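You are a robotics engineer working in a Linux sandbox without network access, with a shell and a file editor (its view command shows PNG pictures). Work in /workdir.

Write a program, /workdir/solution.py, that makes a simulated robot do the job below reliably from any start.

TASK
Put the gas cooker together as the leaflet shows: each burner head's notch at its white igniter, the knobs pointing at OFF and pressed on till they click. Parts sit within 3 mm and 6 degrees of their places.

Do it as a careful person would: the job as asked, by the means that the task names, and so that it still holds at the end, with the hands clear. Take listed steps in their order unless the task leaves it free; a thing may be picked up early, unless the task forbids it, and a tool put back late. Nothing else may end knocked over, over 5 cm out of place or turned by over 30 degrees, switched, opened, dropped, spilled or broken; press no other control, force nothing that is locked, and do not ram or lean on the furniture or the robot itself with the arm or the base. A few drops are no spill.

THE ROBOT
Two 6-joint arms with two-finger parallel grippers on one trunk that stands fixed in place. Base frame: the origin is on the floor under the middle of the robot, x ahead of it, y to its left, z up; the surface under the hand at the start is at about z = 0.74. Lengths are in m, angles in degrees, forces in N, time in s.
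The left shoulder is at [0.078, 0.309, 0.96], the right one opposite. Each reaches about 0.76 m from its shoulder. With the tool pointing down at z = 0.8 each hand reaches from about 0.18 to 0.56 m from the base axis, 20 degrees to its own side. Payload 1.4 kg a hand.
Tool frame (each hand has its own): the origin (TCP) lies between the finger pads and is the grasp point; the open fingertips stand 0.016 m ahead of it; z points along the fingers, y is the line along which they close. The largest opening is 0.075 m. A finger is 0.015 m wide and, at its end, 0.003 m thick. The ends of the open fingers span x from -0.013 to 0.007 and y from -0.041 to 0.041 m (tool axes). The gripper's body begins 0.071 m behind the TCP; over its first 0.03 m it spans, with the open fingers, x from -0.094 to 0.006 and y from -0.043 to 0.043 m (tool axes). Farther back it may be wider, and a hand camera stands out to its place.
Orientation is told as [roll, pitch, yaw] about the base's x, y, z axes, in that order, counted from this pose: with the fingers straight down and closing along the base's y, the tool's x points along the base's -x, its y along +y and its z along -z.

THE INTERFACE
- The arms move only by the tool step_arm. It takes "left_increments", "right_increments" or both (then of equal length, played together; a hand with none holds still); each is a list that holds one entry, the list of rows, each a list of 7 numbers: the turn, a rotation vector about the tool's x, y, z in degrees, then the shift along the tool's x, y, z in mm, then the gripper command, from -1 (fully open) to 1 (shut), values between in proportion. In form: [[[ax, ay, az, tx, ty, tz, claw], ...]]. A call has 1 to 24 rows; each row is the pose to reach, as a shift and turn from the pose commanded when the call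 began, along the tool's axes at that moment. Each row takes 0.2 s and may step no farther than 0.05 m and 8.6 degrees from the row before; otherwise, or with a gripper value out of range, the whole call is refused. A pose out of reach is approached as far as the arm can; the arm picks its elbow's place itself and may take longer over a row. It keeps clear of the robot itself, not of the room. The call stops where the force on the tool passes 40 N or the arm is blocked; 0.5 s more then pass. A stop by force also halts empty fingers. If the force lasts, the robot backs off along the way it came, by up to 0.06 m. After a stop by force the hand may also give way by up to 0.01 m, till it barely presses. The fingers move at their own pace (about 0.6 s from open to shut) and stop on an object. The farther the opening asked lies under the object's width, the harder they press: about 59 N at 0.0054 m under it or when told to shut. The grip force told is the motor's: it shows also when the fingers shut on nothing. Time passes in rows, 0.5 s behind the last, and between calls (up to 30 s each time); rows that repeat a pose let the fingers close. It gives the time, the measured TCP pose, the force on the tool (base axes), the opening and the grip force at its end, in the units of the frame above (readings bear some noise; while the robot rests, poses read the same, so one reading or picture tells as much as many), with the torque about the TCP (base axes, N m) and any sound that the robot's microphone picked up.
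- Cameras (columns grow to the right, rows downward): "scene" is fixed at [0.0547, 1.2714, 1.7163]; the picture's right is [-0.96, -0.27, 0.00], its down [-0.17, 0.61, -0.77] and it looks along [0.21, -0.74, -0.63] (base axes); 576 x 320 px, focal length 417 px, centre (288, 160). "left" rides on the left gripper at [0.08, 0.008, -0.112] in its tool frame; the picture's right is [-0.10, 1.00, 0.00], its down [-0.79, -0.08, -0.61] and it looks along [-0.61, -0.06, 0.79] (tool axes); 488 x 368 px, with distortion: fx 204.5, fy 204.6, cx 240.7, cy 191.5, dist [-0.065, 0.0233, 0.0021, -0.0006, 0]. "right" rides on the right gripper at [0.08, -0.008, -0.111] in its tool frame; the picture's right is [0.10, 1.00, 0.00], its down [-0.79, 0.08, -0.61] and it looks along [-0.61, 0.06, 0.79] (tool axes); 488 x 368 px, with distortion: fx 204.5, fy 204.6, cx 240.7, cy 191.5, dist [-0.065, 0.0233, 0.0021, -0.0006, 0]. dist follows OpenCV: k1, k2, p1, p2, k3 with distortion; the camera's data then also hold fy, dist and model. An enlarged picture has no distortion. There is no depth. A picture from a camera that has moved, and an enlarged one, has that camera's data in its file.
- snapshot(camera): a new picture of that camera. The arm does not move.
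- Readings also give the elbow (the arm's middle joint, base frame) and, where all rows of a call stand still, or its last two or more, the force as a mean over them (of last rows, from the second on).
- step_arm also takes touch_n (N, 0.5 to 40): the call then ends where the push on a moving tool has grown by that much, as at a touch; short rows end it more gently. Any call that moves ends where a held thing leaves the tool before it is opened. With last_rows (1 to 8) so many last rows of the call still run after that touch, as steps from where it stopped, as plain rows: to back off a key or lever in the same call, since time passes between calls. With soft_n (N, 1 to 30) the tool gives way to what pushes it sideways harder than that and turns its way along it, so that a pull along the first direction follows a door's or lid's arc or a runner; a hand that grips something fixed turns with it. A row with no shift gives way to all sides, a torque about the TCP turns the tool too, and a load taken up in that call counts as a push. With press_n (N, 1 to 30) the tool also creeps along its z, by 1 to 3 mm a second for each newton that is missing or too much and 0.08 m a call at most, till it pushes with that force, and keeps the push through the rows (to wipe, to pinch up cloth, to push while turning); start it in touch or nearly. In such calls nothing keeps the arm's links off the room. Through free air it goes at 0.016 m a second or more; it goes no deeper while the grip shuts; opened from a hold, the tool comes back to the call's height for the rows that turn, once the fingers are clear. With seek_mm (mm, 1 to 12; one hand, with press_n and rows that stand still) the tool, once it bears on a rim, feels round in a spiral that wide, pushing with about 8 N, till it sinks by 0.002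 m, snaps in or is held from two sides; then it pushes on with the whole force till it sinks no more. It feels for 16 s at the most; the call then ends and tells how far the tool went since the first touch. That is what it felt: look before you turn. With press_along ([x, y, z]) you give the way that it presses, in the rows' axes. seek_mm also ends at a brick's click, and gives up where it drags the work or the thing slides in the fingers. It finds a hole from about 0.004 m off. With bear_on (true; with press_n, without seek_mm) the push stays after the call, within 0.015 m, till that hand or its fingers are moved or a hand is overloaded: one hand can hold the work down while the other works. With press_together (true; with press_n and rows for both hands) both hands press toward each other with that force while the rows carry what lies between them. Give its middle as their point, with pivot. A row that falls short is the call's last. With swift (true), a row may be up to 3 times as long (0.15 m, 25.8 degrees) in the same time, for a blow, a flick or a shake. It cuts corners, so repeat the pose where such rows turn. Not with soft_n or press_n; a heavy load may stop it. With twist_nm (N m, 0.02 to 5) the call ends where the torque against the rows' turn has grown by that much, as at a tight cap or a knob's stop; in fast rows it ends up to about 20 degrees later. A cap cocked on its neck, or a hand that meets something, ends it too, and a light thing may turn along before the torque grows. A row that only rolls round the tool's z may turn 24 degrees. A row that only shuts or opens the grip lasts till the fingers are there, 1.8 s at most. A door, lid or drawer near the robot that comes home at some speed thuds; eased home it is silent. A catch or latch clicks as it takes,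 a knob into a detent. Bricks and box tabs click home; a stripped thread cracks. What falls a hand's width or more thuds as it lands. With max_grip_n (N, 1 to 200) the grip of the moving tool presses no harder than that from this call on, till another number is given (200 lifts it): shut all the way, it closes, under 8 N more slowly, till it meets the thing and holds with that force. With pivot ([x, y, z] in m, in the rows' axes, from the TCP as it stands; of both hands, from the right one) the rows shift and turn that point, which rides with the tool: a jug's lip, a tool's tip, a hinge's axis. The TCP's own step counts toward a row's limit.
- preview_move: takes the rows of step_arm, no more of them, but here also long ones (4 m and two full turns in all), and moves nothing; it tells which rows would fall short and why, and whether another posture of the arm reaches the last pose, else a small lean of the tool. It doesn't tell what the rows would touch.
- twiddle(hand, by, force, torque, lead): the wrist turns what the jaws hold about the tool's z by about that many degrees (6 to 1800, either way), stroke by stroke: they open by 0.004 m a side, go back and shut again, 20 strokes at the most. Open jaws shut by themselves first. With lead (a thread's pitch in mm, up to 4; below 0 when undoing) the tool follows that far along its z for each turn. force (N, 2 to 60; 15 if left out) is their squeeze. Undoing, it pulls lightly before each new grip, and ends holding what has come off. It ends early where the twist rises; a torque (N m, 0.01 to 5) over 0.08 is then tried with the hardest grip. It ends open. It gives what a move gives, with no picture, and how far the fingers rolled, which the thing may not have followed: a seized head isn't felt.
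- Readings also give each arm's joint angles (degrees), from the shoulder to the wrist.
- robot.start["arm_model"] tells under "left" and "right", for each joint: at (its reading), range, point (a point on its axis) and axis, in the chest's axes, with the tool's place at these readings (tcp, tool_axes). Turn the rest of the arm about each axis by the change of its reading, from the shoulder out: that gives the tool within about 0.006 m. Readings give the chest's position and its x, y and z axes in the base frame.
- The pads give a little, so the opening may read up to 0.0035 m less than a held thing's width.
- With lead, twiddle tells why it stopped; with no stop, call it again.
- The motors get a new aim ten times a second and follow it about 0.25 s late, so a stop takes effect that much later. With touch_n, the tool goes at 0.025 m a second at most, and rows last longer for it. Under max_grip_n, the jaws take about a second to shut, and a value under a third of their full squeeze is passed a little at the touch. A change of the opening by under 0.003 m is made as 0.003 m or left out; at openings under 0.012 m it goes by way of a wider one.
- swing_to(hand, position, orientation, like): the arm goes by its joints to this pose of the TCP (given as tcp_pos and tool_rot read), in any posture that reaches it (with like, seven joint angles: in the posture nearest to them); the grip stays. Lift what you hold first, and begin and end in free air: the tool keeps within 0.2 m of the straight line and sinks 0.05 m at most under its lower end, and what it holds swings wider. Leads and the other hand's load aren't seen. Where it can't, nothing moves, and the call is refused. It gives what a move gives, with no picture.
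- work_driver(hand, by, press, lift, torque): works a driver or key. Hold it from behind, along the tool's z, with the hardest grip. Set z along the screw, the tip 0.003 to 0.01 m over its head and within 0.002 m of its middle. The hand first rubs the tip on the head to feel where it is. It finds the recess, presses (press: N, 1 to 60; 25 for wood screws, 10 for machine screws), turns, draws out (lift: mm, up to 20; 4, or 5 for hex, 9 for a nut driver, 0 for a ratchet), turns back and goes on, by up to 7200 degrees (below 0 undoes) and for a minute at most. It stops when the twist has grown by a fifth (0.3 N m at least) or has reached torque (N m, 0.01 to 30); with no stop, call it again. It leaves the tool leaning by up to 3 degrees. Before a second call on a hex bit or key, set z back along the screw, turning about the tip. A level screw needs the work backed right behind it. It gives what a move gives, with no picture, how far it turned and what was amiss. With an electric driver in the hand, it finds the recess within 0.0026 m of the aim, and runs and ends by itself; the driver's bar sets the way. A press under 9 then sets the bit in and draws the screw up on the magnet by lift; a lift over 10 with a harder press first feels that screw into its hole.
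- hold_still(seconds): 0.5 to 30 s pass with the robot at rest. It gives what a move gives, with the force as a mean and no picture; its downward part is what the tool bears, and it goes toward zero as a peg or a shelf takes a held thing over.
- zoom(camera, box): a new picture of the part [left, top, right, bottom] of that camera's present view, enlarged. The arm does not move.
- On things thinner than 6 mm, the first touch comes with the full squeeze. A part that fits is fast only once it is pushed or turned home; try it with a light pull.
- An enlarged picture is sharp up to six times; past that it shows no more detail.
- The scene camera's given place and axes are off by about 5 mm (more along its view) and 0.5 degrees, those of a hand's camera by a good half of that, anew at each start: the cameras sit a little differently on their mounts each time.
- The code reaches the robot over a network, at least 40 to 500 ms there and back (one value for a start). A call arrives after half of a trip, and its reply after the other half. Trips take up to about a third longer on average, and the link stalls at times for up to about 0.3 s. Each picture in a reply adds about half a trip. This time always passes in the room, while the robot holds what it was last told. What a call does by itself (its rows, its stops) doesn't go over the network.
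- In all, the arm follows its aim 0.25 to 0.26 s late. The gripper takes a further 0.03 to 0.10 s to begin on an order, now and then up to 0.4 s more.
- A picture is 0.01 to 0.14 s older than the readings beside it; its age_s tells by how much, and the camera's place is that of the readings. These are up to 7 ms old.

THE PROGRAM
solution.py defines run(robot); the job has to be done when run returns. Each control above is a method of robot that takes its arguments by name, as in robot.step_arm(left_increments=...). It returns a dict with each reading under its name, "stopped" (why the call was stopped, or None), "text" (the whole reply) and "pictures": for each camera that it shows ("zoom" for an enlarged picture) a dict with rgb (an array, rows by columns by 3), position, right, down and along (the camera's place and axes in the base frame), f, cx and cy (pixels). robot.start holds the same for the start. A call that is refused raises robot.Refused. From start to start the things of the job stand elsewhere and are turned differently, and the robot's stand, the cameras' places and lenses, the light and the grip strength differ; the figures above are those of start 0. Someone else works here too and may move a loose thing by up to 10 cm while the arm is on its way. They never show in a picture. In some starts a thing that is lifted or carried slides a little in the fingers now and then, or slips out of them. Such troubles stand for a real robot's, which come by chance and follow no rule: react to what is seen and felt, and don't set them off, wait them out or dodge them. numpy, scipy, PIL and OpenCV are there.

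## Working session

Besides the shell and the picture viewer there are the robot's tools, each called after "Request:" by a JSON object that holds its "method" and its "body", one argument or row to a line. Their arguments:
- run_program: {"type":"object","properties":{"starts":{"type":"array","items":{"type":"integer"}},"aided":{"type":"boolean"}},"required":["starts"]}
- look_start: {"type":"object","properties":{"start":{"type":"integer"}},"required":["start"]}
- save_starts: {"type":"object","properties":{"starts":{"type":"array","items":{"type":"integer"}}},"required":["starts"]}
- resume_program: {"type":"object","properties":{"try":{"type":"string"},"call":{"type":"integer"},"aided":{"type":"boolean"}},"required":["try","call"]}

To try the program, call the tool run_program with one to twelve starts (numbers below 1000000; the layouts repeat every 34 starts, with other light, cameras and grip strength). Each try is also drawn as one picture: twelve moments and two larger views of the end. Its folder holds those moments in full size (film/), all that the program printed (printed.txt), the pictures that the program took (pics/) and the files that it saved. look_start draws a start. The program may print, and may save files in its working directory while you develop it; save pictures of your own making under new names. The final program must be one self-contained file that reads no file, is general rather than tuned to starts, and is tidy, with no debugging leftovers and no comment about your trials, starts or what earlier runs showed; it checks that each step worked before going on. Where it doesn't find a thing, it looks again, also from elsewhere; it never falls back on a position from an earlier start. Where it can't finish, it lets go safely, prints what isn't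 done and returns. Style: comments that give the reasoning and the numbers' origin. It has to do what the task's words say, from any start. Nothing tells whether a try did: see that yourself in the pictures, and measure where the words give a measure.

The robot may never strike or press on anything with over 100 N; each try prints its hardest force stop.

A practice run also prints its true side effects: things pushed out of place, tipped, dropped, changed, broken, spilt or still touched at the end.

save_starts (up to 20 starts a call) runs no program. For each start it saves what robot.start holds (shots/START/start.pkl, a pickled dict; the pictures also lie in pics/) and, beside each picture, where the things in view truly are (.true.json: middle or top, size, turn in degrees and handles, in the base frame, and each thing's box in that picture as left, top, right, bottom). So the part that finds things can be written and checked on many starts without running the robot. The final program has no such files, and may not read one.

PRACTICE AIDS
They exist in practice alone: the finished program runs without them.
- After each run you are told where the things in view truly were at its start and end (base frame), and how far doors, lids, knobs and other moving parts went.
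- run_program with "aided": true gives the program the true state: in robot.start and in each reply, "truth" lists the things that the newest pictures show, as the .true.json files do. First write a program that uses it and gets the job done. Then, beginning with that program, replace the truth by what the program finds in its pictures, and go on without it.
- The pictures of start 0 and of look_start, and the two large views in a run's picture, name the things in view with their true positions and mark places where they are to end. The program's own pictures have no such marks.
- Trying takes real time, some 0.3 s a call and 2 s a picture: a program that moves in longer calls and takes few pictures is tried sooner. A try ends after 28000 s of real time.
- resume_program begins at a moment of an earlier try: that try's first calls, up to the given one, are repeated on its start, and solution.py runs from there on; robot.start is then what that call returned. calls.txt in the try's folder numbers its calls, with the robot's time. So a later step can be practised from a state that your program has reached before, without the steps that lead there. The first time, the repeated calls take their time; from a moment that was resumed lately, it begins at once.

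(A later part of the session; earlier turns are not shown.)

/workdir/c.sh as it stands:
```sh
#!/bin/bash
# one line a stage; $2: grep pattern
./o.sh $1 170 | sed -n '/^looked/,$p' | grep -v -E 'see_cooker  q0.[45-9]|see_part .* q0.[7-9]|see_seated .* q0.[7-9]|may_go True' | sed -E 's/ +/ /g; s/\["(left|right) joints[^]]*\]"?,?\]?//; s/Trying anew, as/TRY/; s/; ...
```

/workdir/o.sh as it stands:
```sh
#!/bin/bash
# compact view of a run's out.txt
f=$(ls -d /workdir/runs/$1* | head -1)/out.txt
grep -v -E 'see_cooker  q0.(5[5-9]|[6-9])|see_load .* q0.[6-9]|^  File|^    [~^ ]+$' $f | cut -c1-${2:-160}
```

```bash
cd /workdir; cat src/i_job.py
```

```text
# ---------------------------------------------------------------- the job

@contextmanager
def shunning(arm, T):
    """If the work at this tool pose goes wrong, the next plan avoids it.  A slip says nothing against it."""
    try:
        yield
    except Trouble as trouble:
        if "left the tool" not in str(trouble):
            arm.shunned.append(T)
        raise


class Fitting:
    """Steers the part in the fingers onto its seat, with a look after each move."""

    def __init__(self, eyes, arm, seat):
        self.eyes, self.arm, self.seat, self.kind = eyes, arm, seat, arm.load.kind
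        self.shift = 0.0                                # of the aim, along the line of sight
        self.offset = np.zeros(3)                       # of a spindle from where the cooker's pose has it
        self.look()

    def look(self):
        """Measure the seat's pose, and how far the part is beside it, over it and turned from it."""
        eyes, arm = self.eyes, self.arm
        ahead = turn_z(math.atan2(arm.eye[1, 2], arm.eye[0, 2]))[:, 0]
        home = eyes.see_cooker(arm, [eyes.see_load(arm)]) @ self.seat
        if self.kind is KNOB:
            self.offset = eyes.see_dial(arm, raised(home, -KNOB.seated), self.offset)
        self.home = shifted(home, self.offset + self.shift * ahead)
        miss = between(self.home, arm.tool @ arm.load.held)
        self.aside, self.height, self.twist = np.linalg.norm(miss[:2]), miss[2], abs(miss[5]) * bool(self.kind.folds)

    def goal(self, height):
        return self.arm.load_to(raised(self.home, height))

    def lower_to(self, *heights, speed=0.025, free=False):
        self.arm.move(*map(self.goal, heights), speed=speed, free=free)
        self.look()

    def attempt(self, shift, rubbing):
        """Line the part up just over its seat, bring it in and push it home; False if it stays on the rim."""
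        arm, kind, entry = self.arm, self.kind, self.kind.entry
        if shift != self.shift:
            self.shift = shift
            self.look()
        for _ in range(3):
            if self.aside < kind.slack and self.height > entry + 0.5 * MM:
                break
            self.lower_to(entry + 0.004, speed=0.04, free=self.height > entry + 2 * MM)
        self.lower_to(entry - 0.005)
        if rubbing and self.height > entry - 2 * MM:
            arm.rub(self.goal(min(self.height, entry)), 2.8 * MM)
            self.look()
        for _ in range(2):
            on_rim = self.height > (entry - MM if rubbing or self.aside > 2 * MM else entry + 2 * MM)
            if arm.latched or on_rim or (self.height < 2.5 * MM and self.twist < 1.5 * DEG):
                break
            arm.press(4 if kind.rim else 1.5, self.goal(-2 * MM))   # a wide part would tip in the fingers
            self.look()
        down = self.height < max(3.2 * MM, entry / 2)
        if kind is not KNOB:
            return down
        for force in (16, 24, 30, 34):                  # such fits take 5 to 25 N, and the joints keep back some
            if down and self.twist < 3 * DEG and not arm.latched:
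                arm.press(force, self.goal(0))
                if not arm.latched:
                    self.look()
        return arm.latched


class Job:
    def __init__(self, robot):
        self.world = World(robot)
        self.eyes = Eyes(robot, self.world)
        self.faults = []                                # what is amiss and cannot be mended

    def look_round(self):
        """Calibrate both hands on their fingers and on the cooker, and find all parts."""
        world, eyes = self.world, self.eyes
        mounted = {}
        for arm in world.arms:
            rest(world, arm)
            mounted[arm] = eyes.set_mount(arm)
        eyes.find_cooker()
        middle = world.cooker[:3, 3]
        for arm in sorted(world.arms, key=lambda a: a is not world.nearest_arm(middle)):
            for swivel, height in ((0, HIGH_UP), (0.5, HIGH_UP - 0.05), (-0.5, HIGH_UP - 0.05)):
                with suppress(Trouble):                 # not every view is within both arms' reach
                    eyes.face(arm, middle, height, swivel)
                    mounted[arm] = mounted[arm] or eyes.set_mount(arm)
                    eyes.see_cooker(arm)
        eyes.survey(arm.tool[:3, 3] * (0.5, 1, 1))
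        world.note_ground()

    # ------------------------------------------------------------ taking and leaving

    def over(self, arm, T, part):
        """The pose some way over T that leaves the wide open hand 12 mm of room and the part in its sight."""
        points, obstacles = hand_points(OPEN), self.world.obstacles()
        options = [arm.tool_at(arm.joints_near(raised(T, height))) for height in np.arange(0.04, 0.15, 0.01)]
        return max(options, key=lambda P: (min(0.012, clearance(carried(P, points), obstacles)),
                                           min(0.8, in_sight(part, P @ arm.mount))))

    def pick(self, part, arm, grasp):
        """Take the part; False if it is no longer where the plan had it."""
        world, eyes, kind = self.world, self.eyes, part.kind
        planned, turn_known = part.place, part.turn_known
        arm.opening = OPEN
        travel(world, arm, self.over(arm, grasp.tool(planned @ grasp.swing, kind.way_off(grasp)), part))
        place = planned
        for closer in (False, True):
            if in_sight(part, arm.eye) > 0.4:           # else the last look has to do
                place = eyes.see_part(arm, part, 0.008 if closer else 0.02)
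            if place is None:
                world.lose(part, doubted=True)
                return False
            if turn_known and not part.turn_known and not closer:
                return False
            if grasp.back is None and place[:3, 2] @ planned[:3, 2] > math.cos(10 * DEG):
                # The hand keeps its attitude over a tumbled part, as it has little room there.
                place = shifted(planned, carried(place - planned, kind.rim * UP))
            change = between(planned, place)
            if np.linalg.norm(change[:3]) > 0.02 or np.linalg.norm(change[3:]) > 10 * DEG:
                return False
            T, poised = (grasp.tool(place @ grasp.swing, off) for off in (0, kind.way_off(grasp)))
            if not closer:
                arm.set_fingers(grasp.opening)
                if BODY.gaps(carried(T, hand_points(OPEN))).min() < 0.035 and not arm.may_go(poised, T):
                    raise Trouble("the robot's body is in the way")
                arm.move(raised(poised, 0.015), poised)
        for _ in range(3):                              # the joints stick and slip by a millimetre or two
            arm.move(T, speed=0.04, free=False)
            if np.linalg.norm(between(T, arm.tool)[:3]) < 2 * MM:
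                break
        if np.linalg.norm(between(T, arm.tool)[:3]) > 6 * MM:   # shutting the fingers now would lever at things
            world.shaken = True
            arm.move(poised, speed=0.04, free=False)
            raise Trouble(f"something keeps the hand from the {kind.name}")
        part.held, part.grasp = inverse(arm.tool) @ place @ grasp.swing, grasp
        arm.hold(part)
        arm.set_fingers(0)
        if abs(arm.width - grasp.span) > 3.5 * MM or arm.width < MM:
            self.let_go(arm)
            if place is planned or planned[2, 3] != TABLE:      # it was never in sight, or may be no part at all
                world.lose(part, doubted=True)
            raise Trouble(f"the fingers missed the {kind.name}")
        arm.move(raised(arm.tool, 0.015), speed=0.05)
        with suppress(Trouble):                         # it is measured again before it is put anywhere
            eyes.see_load(arm)
        return True

    def let_go(self, arm):
        """Open the fingers and draw them off the part."""
        part, grasp = arm.load, arm.load.grasp
        part.place, part.held = arm.tool @ part.held, None
        arm.hold(None)
        arm.set_fingers(grasp.opening)
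        T = grasp.tool(arm.tool @ inverse(grasp.place), part.kind.way_off(grasp))
        arm.move(arm.tool_at(arm.joints_near(T)), speed=0.06, free=False)

    def put_down(self, arm, spot=None):
        """Set the part down on the table, at this pose or else where it comes handy."""
        world, part = self.world, arm.load
        if spot is None:
            spots = free_spots(world, part, arm, [arm])[:3] + [part.place[:3, 3]] * int(part.place[2, 3] == TABLE)
            grasp = Grasp(inverse(part.held), part.grasp.back, 0, part.grasp.span, part.grasp.opening)
            _, spot = landing(world, arm, part, grasp, spots)
            if spot is None:
                raise Trouble(f"there is no place to put the {part.kind.name} down")
        travel(world, arm, raised(spot, 0.02) @ inverse(part.held))
        with suppress(Trouble):                         # the table needs no exact aim
            self.eyes.see_load(arm)
        arm.move(arm.load_to(raised(spot, -3 * MM)), speed=0.04, free=False)
        self.let_go(arm)
        part.place = spot
        if tilt_of(spot) > DEG:                         # it topples from there
            world.lose(part)

    def recover(self, arm):
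        """After a mishap: put down what the fingers still hold, or note that it has fallen."""
        part = arm.load
        if part is None:
            return
        arm.set_fingers(0)
        if arm.width > MM:
            return self.put_down(arm)
        part.place, part.held = arm.tool @ part.held, None
        arm.hold(None)
        self.world.lose(part)

    # ------------------------------------------------------------ putting on

    def put_on(self, arm, seat):
        """Steer the part in the fingers onto its seat and let go of it there."""
        world, part = self.world, arm.load
        travel(world, arm, raised(world.cooker @ seat, part.kind.hover) @ inverse(part.held))
        world.shaken, shaken = True, world.shaken       # a fitting that fails may well have moved something
        fitting = Fitting(self.eyes, arm, seat)
        fitting.lower_to(part.kind.hover - 0.008, part.kind.entry + 0.006, speed=0.06, free=True)
        # The camera is least sure along its line of sight, so later attempts aim a little nearer and farther.
        # Rubbing on a head rolls it round in its cup, so what goes on a head relies on its chamfer at first.
        on_head = part.kind in (RING, LARGE_CAP, SMALL_CAP)
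        if not any(fitting.attempt(shift * MM, rubbing=k > 3 or not on_head)
                   for k, shift in enumerate((0, 0, 1.3, -1.3, 0, 2.2, -2.2))):
            raise Trouble(f"the {part.kind.name} does not go on")
        part.home, part.seat, world.shaken = seat, seat, shaken
        self.let_go(arm)
        arm.follow([arm.joints_near(self.over(arm, raised(arm.tool, -0.015), part))])
        arm.set_fingers(OPEN)

    def is_home(self, part, found):
        """Judge a sighting of a part that should be on its seat, and note it if it is good."""
        if found is None:
            return False
        miss = between(part.home, found)
        # The task allows 3 mm and 6 degrees; the rest is left for the measurement's error.  Beyond
        # that, a round part that lies level is in its recess, which leaves it less than 2 mm of play.
        if np.linalg.norm(miss[:3]) > 3.2 * MM or tilt_of(found) > 2.5 * DEG or abs(miss[5]) > 4.2 * DEG:
            return False
        part.seat = part.home @ flat(*miss[:2] * 0.7, 0, miss[5])
        return True

    def sightings(self, part):
        """Look at a part that should be on its seat from up to three sides, one after the other."""
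        place = self.world.where(part)[:3, 3]
        arm = self.world.nearest_arm(place)
        for swivel in (0, 0.5, -0.5):
            with suppress(Trouble):                     # not every view is within reach
                self.eyes.face(arm, place, HOB + 0.11, swivel)
                yield self.eyes.see_seated(arm, part)

    def examine(self, part, found=None):
        """Look at a part till it is seen to be home; else note that it is not."""
        looked = False
        for seen in self.sightings(part):
            if self.is_home(part, seen):
                return True
            found, looked = found if seen is None else seen, True
        if found is not None or (looked and not self.world.over(part)):
            self.world.unseat(part, found)
        return False

    def check(self, arm, part):
        """See that the part just put on has stayed there."""
        found = None
        with suppress(Trouble):
            found = self.eyes.see_seated(arm, part)
        if part.kind is KNOB and arm.latched:           # so it is on its spindle, too fast to be turned or drawn off
            turns = (yaw_of(seen) for seen in chain([found], self.sightings(part)) if seen is not None)
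            if not any(abs(yaw) < 5 * DEG for yaw in turns):
                self.faults.append("A knob has clicked on, but it is not seen to point at OFF.")
        elif not self.is_home(part, found) and not self.examine(part, found):
            raise Trouble(f"the {part.kind.name} is not seen on its seat")

    def inspect(self):
        """Look once more at the parts that can be seen, which a hand or a falling part may have touched."""
        world = self.world
        for part in sorted(world.parts, key=lambda p: (KINDS.index(p.kind), world.where(p)[1, 3]), reverse=True):
            if part.seat is not None and part.kind is not KNOB:
                if part.kind is TRAY or all(p.kind is SUPPORT for p in world.over(part)):
                    self.examine(part)
        world.shaken = False

    def hunt(self):
        """Find the parts that were lost.  One that was let fall over its seat may have dropped right in."""
        world, near = self.world, self.world.losses[-1]
        for kind, seat in self.open_seats():
            gap = np.linalg.norm(((world.cooker @ seat)[:3, 3] - near)[:2])
            if kind in self.eyes.missing() and kind is not KNOB and gap < 0.04:
                part = Part(kind, None)
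                part.home = part.seat = seat
                world.parts.append(part)
                self.examine(part)
                break
        if self.eyes.missing():
            self.eyes.survey(near)

    # ------------------------------------------------------------ the whole

    def open_seats(self):
        """The seats that are still empty, in the leaflet's order, and within a step from left to right."""
        world, seats = self.world, []
        for step in STEPS:
            jobs = [(kind, flat(x * MM, y * MM, kind.seated, kind.yaw)) for kind, (x, y) in step]
            seats += sorted(jobs, key=lambda job: -(world.cooker @ job[1])[1, 3])
        return [(kind, seat) for kind, seat in seats
                if not any(p.kind is kind and np.linalg.norm((p.seat - seat)[:3, 3]) < 0.01 for p in world.seated())]

    def carry(self, part, seat):
        """Bring the part one stage nearer to its seat or, without one, off the cooker."""
        world = self.world
        plan = make_plan(world, part, seat if part.turn_known else None)    # on a free spot its turn will show
        arm, grasp = plan.arm, plan.grasp
        if arm is None:
            world.lose(part, doubted=True)              # it may have been misjudged
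            failure = Stuck if count_near(world.losses, world.losses[-1]) > 3 else Trouble
            raise failure(f"neither hand can get at the {part.kind.name}")
        with shunning(arm, grasp.tool(part.place @ grasp.swing)):
            if not self.pick(part, arm, grasp):
                return
        if plan.seat is None:
            return self.put_down(arm, plan.spot)
        with shunning(arm, grasp.tool(world.cooker @ plan.seat)):
            self.put_on(arm, plan.seat)
            self.check(arm, part)
        for arm in world.arms:
            arm.shunned.clear()

    def advance(self):
        """Do what is next; False when nothing is left to do."""
        world = self.world
        for arm in world.arms:
            self.recover(arm)
        if self.eyes.missing():
            self.hunt()
        strays = [p for p in world.loose() if world.over_cooker(p.place[:3, 3])]
        if strays:
            self.carry(max(strays, key=lambda p: carried(p.place, p.kind.points)[:, 2].max()), None)
        elif world.shaken or not self.open_seats():
            self.inspect()
        else:
            kind, seat = self.open_seats()[0]
            # The left one of two like parts goes to the left seat, which is served first.
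            self.carry(max((p for p in world.loose() if p.kind is kind), key=lambda p: p.place[1, 3]), seat)
            return True
        return bool(self.open_seats())

    def assemble(self):
        fewest, tries = len(WANTED), 0
        while tries < 16:                               # a tumbled part takes up to six stages to its seat
            try:
                if not self.advance():
                    return
            except Trouble as trouble:
                print(f"Trying anew, as {trouble}.")
            left = len(self.open_seats())
            fewest, tries = min(fewest, left), 0 if left < fewest else tries + 1
        raise Stuck("a step fails again and again")

    def finish(self):
        """Leave nothing in the fingers, and the hands clear."""
        for arm in self.world.arms:
            with suppress(Trouble):
                self.recover(arm)
            if arm.load:
                with suppress(Trouble):                 # as a last resort, straight down till it touches
                    arm.send([arm.joints_near(raised(arm.tool, -k * 0.01))
                              for k in range(1, int((arm.tool[2, 3] - TABLE) / 0.01))], touch_n=10)
                with suppress(Trouble):
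                    self.let_go(arm)
            with suppress(Trouble):
                rest(self.world, arm)


def run(robot):
    job = Job(robot)
    try:
        job.look_round()
        job.assemble()
    except (Stuck, Trouble, robot.Refused) as trouble:
        print(f"Stopped, as {trouble}.")
    job.finish()
    undone = job.faults + [f"Not put on: {kind.name}." for kind, _ in job.open_seats()]
    print("\n".join(undone) or "The cooker is put together.")
```

```bash
cd /workdir; ls runs | tail -14; ls runs/035_start132 | head -30; ls runs/035_start132/film; ./c.sh 035_start132 "" 170 | head -150 | tail -70
```

```text
033_start90
034_start110
035_start113
035_start115
035_start120
035_start125
035_start127
035_start130
035_start131
035_start132
035_start134
035_start135
035_start141
035_start144
calls.txt
cases.pkl
film
film.png
log.pkl
moves.pkl
out.txt
ov
pics
plans.pkl
printed.txt
solution.py
00_0s.png
01_44s.png
02_93s.png
03_132s.png
04_209s.png
05_328s.png
06_509s.png
07_676s.png
08_840s.png
09_985s.png
10_1223s.png
11_1456s.png
looked t=105
tray left cost 0.3 lean 42 span 4 from [0.366, 0.649, 0.74] t=105 at [0.8 0.0 1.8|0.3 0.1 0.2] held [1.3 -2.0 0.7|0.5 0.5 0.1] width 4.1 [-4.6 -6.2 40.3|-0.3 1.5 -0.2] [-
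tray left cost 2.0 lean 42 span 4 from [0.351, -0.225, 0.74] t=136 at [0.2 -1.1 -0.6|0.1 -0.0 -0.3] held [-1.6 -1.4 -1.7|0.4 -0.7 -0.2] width 4.1 [-5.4 3.1 41.4|0.6 1.7 -
large head left cost 0.1 lean 12 span 57 from [0.268, -0.078, 0.74] t=166 at [-1.6 -0.1 -0.2|-0.3 -0.0 0.2] held [-0.7 -3.1 -1.2|-0.1 -1.2 0.1] width 56.4 [-1.4 0.9 37.8|
small head left cost 1.6 lean 25 span 45 from [0.447, 0.436, 0.74] t=201 at [-0.1 0.1 1.8|-0.3 0.3 0.0] held [0.3 -0.1 1.7|-0.7 -1.2 0.3] width 44.6 [0.7 -0.3 39.2|-1.4 -
INSPECT t=245 SEATED large head [-0.1 -0.0 0.0|0.0 0.0 -0.0] SEATED tray [0.0 0.0 0.0|-0.0 -0.0 0.0] SEATED tray [0.0 0.1 -0.0|0.3 -0.2 -0.0]
small head left cost 2.6 lean 0 span 45 from [0.38, 0.41, 0.74] via [0.32 0.51] t=254 at [0.2 0.5 0.6|-0.1 -0.1 -0.2] held [-0.2 0.7 0.4|0.1 -0.9 -0.2] width 44.4 release
small head left cost 0.5 lean 24 span 45 from [0.32, 0.51, 0.74] t=279 at [1.5 0.7 0.3|-0.5 0.3 0.1] held [1.0 1.6 1.9|1.1 -0.7 -0.5] width 44.9 [0.2 -0.5 40.2|0.2 0.6 -0
flame ring left cost 1.8 lean 12 span 57 from [0.308, 0.06, 0.74] t=316 at [-0.4 -0.1 -0.5|0.1 -0.0 0.1] held [-0.4 -0.5 -1.1|-0.7 1.0 0.2] width 56.6 [-0.9 -0.4 32.0|-0.
large cap left cost 1.5 lean 12 span 58 from [0.299, 0.314, 0.74] t=350 at [-0.5 -1.5 0.1|0.1 -0.1 0.2] held [-0.2 0.1 -0.1|0.5 0.6 0.3] width 57.6 [-1.4 -0.0 30.7|-0.4 0
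small cap left cost 1.7 lean 24 span 46 from [0.245, 0.446, 0.74] t=382 at [-0.8 0.6 0.9|-0.1 0.2 -0.0] held [-0.4 -0.9 0.1|1.0 1.2 -0.1] width 45.6 [-2.1 -0.5 26.6|0.2 -
pan support left cost 1.4 lean 42 span 3 from [0.692, 0.515, 0.74] t=416 277_see_part pan support q0.68 k0.65 [-2.0 4.3 0.6|0.8 0.0 0.2] at [-3.0 -1.0 -0.9|-0.0 -0.5 0.1]
pan support right cost 0.4 lean 24 span 3 from [0.597, -0.275, 0.74] t=460 at [-0.7 -1.1 -0.3|0.1 -0.2 0.3] lag [ 0. -2.44 -0.67 -0.71 0.26 0.11] q [ 7.8 45.1 81. 34.2 12
tile right [ 0.59 -0.15 0.74] pan_support:0.20@0.67,-0.18,0.74 pan_support:0.16@0.57,-0.08,0.83 pan_support:0.14@0.69,-0.25,0.74 3 cpu 9 TRUE [] id pan support [ 0.67 -0.
tile right [ 0.68 -0.25 0.74] pan_support:0.21@0.69,-0.20,0.74 pan_support:0.16@0.67,-0.28,0.74 2 cpu 9 TRUE [] id pan support [ 0.69 -0.2 0.74] 361 pan_support:0.20/0.04
tile right [ 0.48 -0.25 0.74] 0 cpu 7 TRUE [] 
tile left [0.68 0.03 0.74] pan_support:0.43@0.60,0.03,0.83 pan_support:0.36@0.75,0.08,0.74 pan_support:0.30@0.58,0.06,0.81 pan_support:0.25@0.63,0.08,0.74 10 cpu 10 TRU i
tile left [0.48 0.03 0.8 ] pan_support:0.17@0.55,0.11,0.83 pan_support:0.16@0.58,0.11,0.81 pan_support:0.14@0.55,0.02,0.83 pan_support:0.13@0.56,0.03,0.81 4 cpu 12 TRUE i
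tile right [ 0.28 -0.25 0.74] 0 cpu 6 TRUE [] 
tile left [0.28 0.03 0.74] 0 cpu 6 TRUE [] 
tile left [0.68 0.31 0.74] pan_support:0.43@0.63,0.30,0.81 pan_support:0.39@0.62,0.29,0.83 pan_support:0.24@0.68,0.26,0.74 pan_support:0.23@0.67,0.34,0.74 6 cpu 9 TRUE 
tile left [0.48 0.31 0.8 ] 0 cpu 10 TRUE [] 
tile left [0.28 0.31 0.74] 0 cpu 6 TRUE [] 
tile left [0.68 0.59 0.74] pan_support:0.31@0.70,0.60,0.74 pan_support:0.25@0.70,0.52,0.74 pan_support:0.21@0.70,0.68,0.74 3 cpu 7 TRUE [] id pan support [0.7 0.6 0.74] 5
tile left [0.48 0.59 0.74] pan_support:0.21@0.54,0.57,0.74 pan_support:0.14@0.53,0.49,0.74 2 cpu 6 TRUE [] id pan support [0.54 0.57 0.74] 599 pan_support:0.33/0.11/t51 6
tile left [0.28 0.59 0.74] 0 cpu 6 TRUE [] 
tile right [ 0.66 -0.05 0.74] pan_support:0.28@0.59,-0.01,0.83 pan_support:0.23@0.64,0.01,0.74 pan_support:0.23@0.61,0.01,0.81 pan_support:0.20@0.69,-0.08,0.74 11 cpu id 
tile right [ 0.75 -0.15 0.74] pan_support:0.24@0.74,-0.08,0.74 pan_support:0.23@0.72,-0.18,0.74 pan_support:0.22@0.84,-0.19,0.74 pan_support:0.16@0.67,-0.06,0.74 6 cpu id
tile right [ 0.55 -0.15 0.74] pan_support:0.13@0.44,-0.06,0.83 pan_support:0.11@0.51,-0.20,0.74 pan_support:0.11@0.67,-0.17,0.74 pan_support:0.09@0.46,-0.13,0.74 4 cpu id
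tile left [0.75 0.13 0.74] pan_support:0.50@0.62,0.10,0.83 pan_support:0.42@0.59,0.08,0.81 pan_support:0.30@0.62,0.16,0.81 pan_support:0.30@0.78,0.15,0.74 13 cpu 11 TRU i
tile left [0.55 0.13 0.8 ] pan_support:0.23@0.59,0.05,0.81 pan_support:0.22@0.59,0.13,0.81 pan_support:0.19@0.57,0.15,0.83 pan_support:0.19@0.62,0.27,0.81 11 cpu 14 TRU i
tile right [ 0.35 -0.15 0.74] pan_support:0.12@0.42,-0.20,0.74 1 cpu 7 TRUE [] id pan support [ 0.42 -0.2 0.74] 1254 pan_support:0.33/0.16/t51 1259 pan_support:0.17/0.11/
tile left [0.35 0.13 0.74] pan_support:0.09@0.36,0.04,0.74 1 cpu 8 TRUE [] id pan support [0.36 0.04 0.74] 1269 pan_support:0.12/0.04/t53 1270 pan_support:0.11/0.06/t50 1
tile left [0.75 0.41 0.74] pan_support:0.36@0.78,0.36,0.74 pan_support:0.31@0.63,0.30,0.83 pan_support:0.25@0.77,0.28,0.74 pan_support:0.20@0.70,0.32,0.74 11 cpu 9 TRUE i
tile left [0.55 0.41 0.8 ] pan_support:0.20@0.57,0.30,0.83 pan_support:0.20@0.59,0.30,0.81 pan_support:0.17@0.65,0.34,0.74 pan_support:0.11@0.57,0.56,0.74 7 cpu 8 TRUE id
tile left [0.35 0.41 0.74] 0 cpu 7 TRUE [] 
tile left [0.75 0.69 0.74] pan_support:0.34@0.73,0.77,0.74 pan_support:0.22@0.73,0.58,0.74 pan_support:0.22@0.78,0.71,0.74 pan_support:0.20@0.65,0.79,0.74 7 cpu 12 TRUE i
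tile left [0.55 0.69 0.74] pan_support:0.15@0.62,0.71,0.74 pan_support:0.15@0.53,0.72,0.74 pan_support:0.13@0.56,0.62,0.74 pan_support:0.13@0.45,0.72,0.74 4 cpu 8 TRUE id
tile left [0.35 0.69 0.74] pan_support:0.24@0.34,0.73,0.74 pan_support:0.20@0.43,0.73,0.74 pan_support:0.16@0.26,0.73,0.74 pan_support:0.09@0.50,0.73,0.74 4 cpu 7 TRUE id
tile right [ 0.52 -0.25 0.74] pan_support:0.08@0.55,-0.19,0.74 1 cpu 7 TRUE [] id pan support [ 0.55 -0.19 0.74] 1784 pan_support:0.19/0.08/t51 1786 pan_support:0.13/0.02
tile right [ 0.61 -0.35 0.74] pan_support:0.23@0.69,-0.28,0.74 pan_support:0.13@0.65,-0.35,0.74 pan_support:0.12@0.52,-0.34,0.74 pan_support:0.11@0.56,-0.27,0.74 6 cpu id
tile right [ 0.41 -0.35 0.74] pan_support:0.08@0.44,-0.19,0.74 1 cpu 7 TRUE [] id pan support [ 0.44 -0.19 0.74] 1903 pan_support:0.27/0.15/t53 1896 pan_support:0.21/0.28
tile right [ 0.61 -0.07 0.74] pan_support:0.55@0.57,0.04,0.83 pan_support:0.51@0.51,-0.03,0.83 pan_support:0.36@0.59,-0.08,0.83 pan_support:0.35@0.59,0.03,0.81 11 cpu id 
tile right [ 0.41 -0.07 0.8 ] pan_support:0.12@0.39,-0.03,0.83 pan_support:0.11@0.44,-0.15,0.74 pan_support:0.11@0.40,-0.04,0.81 pan_support:0.10@0.50,0.00,0.81 6 cpu id 
tile right [ 0.21 -0.35 0.74] 0 cpu 6 TRUE [] 
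tile right [ 0.21 -0.07 0.74] 0 cpu 6 TRUE [] 
tile left [0.61 0.21 0.74] pan_support:0.58@0.60,0.25,0.83 pan_support:0.39@0.58,0.17,0.83 pan_support:0.36@0.60,0.27,0.81 pan_support:0.35@0.60,0.18,0.81 9 cpu 8 TRUE id
tile left [0.41 0.21 0.8 ] 0 cpu 9 TRUE [] 
tile left [0.21 0.21 0.74] 0 cpu 6 TRUE [] 
tile left [0.61 0.49 0.74] pan_support:0.19@0.55,0.52,0.74 pan_support:0.16@0.64,0.42,0.74 pan_support:0.16@0.55,0.44,0.74 pan_support:0.13@0.55,0.61,0.74 7 cpu 7 TRUE id
tile left [0.41 0.49 0.74] 0 cpu 5 TRUE [] 
tile left [0.21 0.49 0.74] pan_support:0.09@0.14,0.49,0.74 1 cpu 6 TRUE [] id pan support [0.14 0.49 0.74] 2425 pan_support:0.15/0.29/t36 2420 pan_support:0.15/0.19/t39 2
Stopped, as these parts are not to be seen: pan support. Not put on: pan support. Not put on: knob. Not put on: knob. real 2474s
```

```bash
cd /workdir; cat harness.py; cat dev_solution.py; cat tmp/hid.py
```

```text
"""Dev-only: logs every fit with an overlay picture."""
import sys,pickle,time,inspect,os
sys.path[:0]=['/workdir','/workdir/tmp']
import main
from main import *
np.set_printoptions(precision=2,suppress=True,linewidth=200)
NAMES={'burner tray':TRAY,'large burner head':LARGE_HEAD,'small burner head':SMALL_HEAD,'brass flame ring':RING,'large burner cap':LARGE_CAP,'small burner cap':SMALL_CAP,'pan support':SUPPORT,'control knob':KNOB}
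LOG=[];N=[0];LAST=[None]
def v6(x): return '[%.1f %.1f %.1f|%.1f %.1f %.1f]'%(*(x[:3]/MM),*(x[3:]/DEG))
_init=View.__init__
def init(self,p): _init(self,p);self.pic={k:v for k,v in p.items()}
View.__init__=init
def overlay(view,members,T,blockers,name):
    im=cv2.resize(np.ascontiguousarray(view.pic['rgb'][...,::-1]),None,fx=1,fy=1)
    rows=view.outline(members,T,blockers,6)
    if len(rows):
        _,px,nm,_=view.across(rows,T);o,s=view.edges(px,nm,2)
        for p,oo,ss in zip(px,o,s): im[int(p[1]+.5),int(p[0]+.5)]=(0,255,0) if ss>.25 and abs(oo)<1 else (0,0,255)
    cv2.putText(im,name,(3,12),0,.45,(0,255,255),1)
    os.makedirs('ov',exist_ok=True);cv2.imwrite('ov/%s.png'%name.split()[0],im)
depth=[0]
def wrap(fn,name):
    def f(*a,**k):
        depth[0]+=1
        try: s=fn(*a,**k)
        finally: depth[0]-=1
        if depth[0]==0:
            b=inspect.signature(fn).bind(*a,**k);b.apply_defaults();A=b.arguments
            views=A.get('views') or [A['view']];members=A.get('members') or A['kind'].members
            who=sys._getframe(1).f_code.co_name;N[0]+=1
            tag='%03d_%s %s q%.2f k%.2f'%(N[0],who,A['kind'].name if 'kind' in A else '',s.quality,s.keyed)
            if not (who in('see_cooker','see_dial') and name=='search' and s.quality>.55) and who not in QUIET: print('    ',tag,v6(between(A['prior'],s.place)))
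            overlay(views[-1],members,s.place,A['blockers'],tag)
            LOG.append(dict(n=N[0],who=who,kind=A['kind'].name if 'kind' in A else None,pics=[v.pic for v in views],place=s.place,prior=A['prior'],members=members,blockers=A['blockers'],quality=s.quality,keyed=s.keyed,cov=s.covariance,doubt=A['doubt'],
               arms=[dict(q=a.q.copy(),play=a.play,mount=a.mount,eye=a.eye,width=a.width) for a in LAST[0].arms] if LAST[0] else None,cooker=LAST[0].cooker))
        return s
    return f
QUIET=set()
for n in('fit','search','locate'): setattr(main,n,wrap(getattr(main,n),n))
_w=World.__init__
def winit(self,robot): _w(self,robot);LAST[0]=self
World.__init__=winit
_note=Arm.note
def note(self,reply):
    _note(self,reply)
    t=reply.get('text','')
    extra=[l for l in t.split('\n') if l and not l.startswith(('time:','left_','right_','chest'))]
    if hasattr(self,'lens') and (reply.get('stopped') or 'out of reach' in t or 'leant' in t or any(w in t.lower() for w in('click','thud','crack','sound','heard'))): print('    !!',reply.get('time'),reply.get('stopped'),[e[:200] for e in extra])
Arm.note=note
_send=Arm.send
def send(self,aims,**k):
    r=_send(self,aims,**k);lag=(aims[-1]-self.q)/DEG
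    if np.abs(lag).max()>2.2 and not k: print('    lag',lag,'q',self.q/DEG,[l[:300] for l in self.reply['text'].split('\n') if l and not l.startswith(('time:','left_','right_','chest'))])
    return r
Arm.send=send
MOVES=[]
_follow=Arm.follow
def follow(self,path,speed=.15,free=True,push=0.0):
    q0=self.q.copy() ;lag=self.lag.copy();_follow(self,path,speed,free,push)
    MOVES.append(dict(arm=self.name,q0=q0,path=np.array(path),aim=self.aim,q=self.q.copy(),play=self.play,lag=lag,free=free,load=self.load.kind.name if self.load else None,speed=speed,n=N[0]))
Arm.follow=follow
def truth_parts(world,robot):
    T=robot.start['truth']
    world.parts=[Part(NAMES[t['name']],flat(*t['centre'][:2],TABLE,t['yaw']*DEG+NAMES[t['name']].yaw)) for t in T if t['name'] in NAMES]
    world.note_ground()
def compare(world,robot):
    T=[t for t in robot.start.get('truth',[]) if t['name'] in NAMES]
    o=[]
    for p in world.parts:
        c=[t for t in T if NAMES[t['name']] is p.kind]
        if c:
            t=min(c,key=lambda t:np.linalg.norm(p.place[:2,3]-t['centre'][:2]));d=(p.place[:2,3]-t['centre'][:2])/MM
            o.append('%s %.0f,%.0f'%(p.kind.name,*d)+(' %.0f'%(((yaw_of(p.place)-p.kind.yaw)/DEG-t['yaw']+180/p.kind.folds)%(360/p.kind.folds)-180/p.kind.folds) if p.kind.folds else ''))
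    print('SURVEY',len(world.parts),'; '.join(o))
CASES=[];TRUTH=[None];PIC=[None]
def freeze(world):
    return dict(state=world.state.copy(),cov=world.covariance.copy(),sides=list(world.sides),ground=world.ground,parts=[(q.kind.name,q.place,q.seat,q.held,q.home) for q in world.parts],
        arms=[dict(q=a.q.copy(),play=a.play,mount=a.mount,width=a.width,opening=a.opening) for a in world.arms])
def true_of(kinds):
    return ['%s %s t%.0f'%(NAMES[t['name']].name,t['centre'],t.get('tilt',-1)) for t in TRUTH[0] or [] if NAMES.get(t['name']) in kinds]
_pic=Arm.picture
def pic(self,*a,**k):
    v=_pic(self,*a,**k);PIC[0]=v.pic;return v
Arm.picture=pic
_cand=Eyes.candidates
def cand(self,arm,target,least):
    fr=freeze(self.world);t0=time.process_time();r=_cand(self,arm,target,least)
    if self.world.ground is not None:
        CASES.append(dict(what='cand',world=fr,arm=arm.name,args=(target,least),pic=PIC[0],truth=TRUTH[0],n=N[0]))
        print('  tile',arm.name,target,' '.join('%s:%.2f@%.2f,%.2f,%.2f'%(c[1].name.replace(' ','_'),c[0],*c[2]) for c in r[:4]),len(r),'cpu %.0f'%(time.process_time()-t0),'TRUE',true_of(self.missing()))
    return r
Eyes.candidates=cand
_id=Eyes.identify
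def ident(self,arm,guess,where):
    n=len(LOG);m=len(self.world.parts);fr=freeze(self.world);_id(self,arm,guess,where);new=self.world.parts[-1] if len(self.world.parts)>m else None
    if self.world.ground is not None:
        CASES.append(dict(what='id',world=fr,arm=arm.name,args=(guess.name,where),pic=PIC[0],truth=TRUTH[0],n=n+1))
        ls=sorted([l for l in LOG[n:] if l['kind']],key=lambda l:-l['quality'])[:3]
        print('    id',guess.name,where,' '.join('%d %s:%.2f/%.2f/t%.0f'%(l['n'],l['kind'].replace(' ','_'),l['quality'],l['keyed'],tilt_of(arm.eye@l['place'])/DEG) for l in ls),'->',
              '%s %s tilt %.0f'%(new.kind.name,carried(new.place,new.kind.height/2*UP).round(3).tolist(),tilt_of(new.place)/DEG) if new else None)
Eyes.identify=ident
QUIET.update({'set_mount','scan_for_cooker','identify','<dictcomp>','<listcomp>','look_for_new'})
U=np.array([MM]*3+[DEG]*3);SEAT=[None];PLANS=[]
def around(cls,name,before=None,after=None):
    fn=getattr(cls,name)
    def f(*a,**k):
        if before: before(*a,**k)
        r=fn(*a,**k)
        if after: after(r,*a,**k)
        return r
    setattr(cls,name,f)
def now(): return max(a.reply['time'] for a in LAST[0].arms)
def plan_after(p,w,part,seat):
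    PLANS.append(dict(world=freeze(w),part=w.parts.index(part),seat=seat));pickle.dump(PLANS,open('plans.pkl','wb'))
    if p.arm is None: return print(part.kind.name,'NO PLAN')
    print(part.kind.name,p.arm.name,'cost %.1f lean %.0f span %.0f swing %.0f'%(p.cost,math.acos(-p.grasp.tool(part.place)[2,2])/DEG,p.grasp.span/MM,yaw_of(p.grasp.swing)/DEG),'from',part.place[:3,3].round(3).tolist(),'tilt %.0f'%(tilt_of(part.place)/DEG),'via %s'%p.spot[:2,3] if p.spot is not None else 'ASIDE' if p.seat is None else '','t=%.0f'%now())
around(main,'make_plan',after=plan_after)
def pick_after(r,job,part,arm,g):
    print('   held',v6(between(inverse(g.place),part.held)),'width %.1f'%(arm.width/MM)) if r else print('   NOT THERE')
around(Job,'pick',after=pick_after)
around(Arm,'hold',before=lambda a,p: p and print('   at',v6(between(p.grasp.place,inverse(p.held)))))
around(Arm,'may_go',after=lambda r,*a: print('   may_go',r))
around(Job,'put_on',before=lambda j,a,s: SEAT.__setitem__(0,s))
around(Arm,'hold',before=lambda a,p: p is None and print('   release',a.load.kind.name,a.load.place[:3,3].round(3).tolist(),'tilt %.0f'%(tilt_of(a.load.place)/DEG),'lean %.0f'%(math.acos(-a.tool[2,2])/DEG)) if p is None and (a.load.seat is None) else None)
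around(Job,'put_down',before=lambda j,a,s=None: SEAT.__setitem__(0,None))
around(Job,'inspect',before=lambda j: print('INSPECT t=%.0f'%now()))
DROP=dict(p=0.0);DROPPED=set();RNG=[None]
_travel=main.travel
def travel(world,arm,goal):
    # practice only: let the part go on the way, to get parts that lie anyhow
    part=arm.load
    if part and SEAT[0] is not None and sys._getframe(1).f_code.co_name=='put_on':
        key=(part.kind.name,round(SEAT[0][0,3],2));rng=RNG[0]
        if key not in DROPPED:
            DROPPED.add(key)
            if rng.random()<DROP['p']*(1 if part.kind.rim else .6):
                rest(world,world.other(arm));way=find_way(world,arm,goal)
                arm.follow(way[:max(2,int(len(way)*rng.choice([.15,.25,.5,.8,.95])))],.15)
                if part.kind.rim and rng.random()<DROP.get('tilt',.6):
                    with suppress(Trouble):
                        T=raised(arm.tool,.02);lean=math.asin(T[2,0]);a=(rng.uniform(35,75)*DEG)*(-1 if lean<-.3 else 1 if lean>.2 else rng.choice([-1,1]))
                        for k in (1,.7,.4):
                            G=T@pose(turn_y(k*a))
                            if arm.joints(G) is not None and clearance(carried(G,hand_points(OPEN)),world.obstacles()+[(TABLE_TOP,np.eye(4))])>.01:
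                                arm.follow([arm.joints(T),arm.joints(G)],.15);break
                print('   TEST DROP',(arm.tool@part.held)[:3,3].round(3).tolist(),'tilt %.0f'%(tilt_of(arm.tool@part.held)/DEG))
                arm.set_fingers(OPEN);arm.follow(arm.line(arm.tool,raised(arm.tool,.01)))
                raise Trouble('test: the held thing left the tool')
    _travel(world,arm,goal)
main.travel=travel
class Spy:
    def __init__(self,r): self._r=r
    def __getattr__(self,k):
        v=getattr(self._r,k)
        if k not in('zoom','snapshot'): return v
        def f(**a):
            r=v(**a);TRUTH[0]=r.get('truth');return r
        return f
def miss(r,f):
    print('   miss',v6(between(shifted(f.home,-f.shift*turn_z(math.atan2(f.arm.eye[1,2],f.arm.eye[0,2]))[:,0]),f.arm.tool@f.arm.load.held)),*(['d%.1f,%.1f,%.1f'%tuple(f.offset/MM)] if f.kind is KNOB else []))
around(Fitting,'look',after=miss)
around(Eyes,'see_seated',after=lambda r,e,a,p: print('   SEATED',p.kind.name,None if r is None else v6(between(p.seat,r))))
around(Arm,'press',before=lambda a,f,g: print('   press',f))
around(Arm,'rub',before=lambda *a: print('   rub'))
around(Job,'look_round',after=lambda r,j: (compare(j.world,j.eyes.robot),print('looked t=%.0f'%now())))
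def logged(body):
    def run(robot):
        out=open('out.txt','w',buffering=1);old=sys.stdout;sys.stdout=out;t0=time.time()
        RNG[0]=np.random.default_rng(int(abs(sum(robot.start['left_joint angles']))*1000)+DROP.get('seed',0))
        try: body(Spy(robot))
        except BaseException:
            import traceback;traceback.print_exc(file=out);print('EXC',traceback.format_exc()[-300:],file=old)
        finally:
            print('real %.0fs'%(time.time()-t0));sys.stdout=old;print(*[l[:110] for l in open('out.txt').read().split('\n') if re.match(r'Trying anew, as (?!test)|Stopped|Not put|The cooker|real',l)][-6:],sep='\n');pickle.dump(LOG,open('log.pkl','wb'));pickle.dump(MOVES,open('moves.pkl','wb'));pickle.dump(CASES,open('cases.pkl','wb'))
    return run
import sys; sys.path.insert(0,'/workdir')
import os,harness
DROPS={}
def body(robot):
    n=int(os.getcwd().split('start')[-1]) if 'start' in os.getcwd() else None
    print('cwd',os.getcwd(),'start',n)
    if n in DROPS: harness.DROP['p']=DROPS[n]
    harness.main.run(robot)
run=harness.logged(body)
"""identify on all recorded hunt cases, judged by the truth"""
import sys,inspect
from hc import *
NAMES={'burner tray':TRAY,'large burner head':LARGE_HEAD,'small burner head':SMALL_HEAD,'brass flame ring':RING,'large burner cap':LARGE_CAP,'small burner cap':SMALL_CAP,'pan support':SUPPORT,'control knob':KNOB}
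def cases(runs,false_too=0):
    for run in runs:
        try: C=load(run)
        except FileNotFoundError: continue
        k=0
        for c in C:
            if c['what']!='id': continue
            g,where=c['args'][:2];w,arm,e=setup(c)
            known=[w.where(p)[:3,3] for p in w.parts if p.kind is K[g] and p.held is None]
            T=[t for t in c['truth'] or [] if NAMES.get(t['name']) is K[g] and np.linalg.norm(np.array(t['centre'][:2])-where[:2])<.032 and all(np.linalg.norm(np.array(t['centre'][:2])-p[:2])>.024 for p in known)]
            if T or (false_too and (k:=k+1)%false_too==0 and k<=false_too*70): yield run,c,w,arm,e,(T[0] if T else None)
if __name__=='__main__':
    ok=bad=miss=fp=n=0;t0=time.time()
    for run,c,w,arm,e,t in cases(sys.argv[2:],int(sys.argv[1])):
        g,where=c['args'][:2];m=len(w.parts);res=[];_l=main.locate
        def loc(view,kind,*a,**k):
            s=_l(view,kind,*a,**k);res.append((kind,s));return s
        main.locate=loc
        e.identify(arm,K[g],*c['args'][1:len(inspect.signature(e.identify).parameters)-1]);main.locate=_l
        p=w.parts[-1] if len(w.parts)>m else None;n+=1
        res.sort(key=lambda r:-r[1].length*(r[1].quality-.5));s=' '.join('%s:%.2f/t%.0f/L%.0f/w%.2f'%(k.name.replace(' ','_'),s.quality,tilt_of(arm.eye@s.place)/DEG,s.length,s.weakest) for k,s in res[:3])
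        if t is None:
            if p: fp+=1;print('FALSE',run,c['n'],g,where,s)
        elif p is None: miss+=1;print('MISS ',run,c['n'],g,where,'true',t['centre'],t.get('tilt'),s)
        elif abs(tilt_of(p.place)/DEG-t.get('tilt',0))<8: ok+=1
        else: bad+=1;print('WRONG',run,c['n'],g,where,'true',t['centre'],t.get('tilt'),s)
    print('ok',ok,'wrong',bad,'miss',miss,'false',fp,'of',n,'%.0fs'%(time.time()-t0))
```

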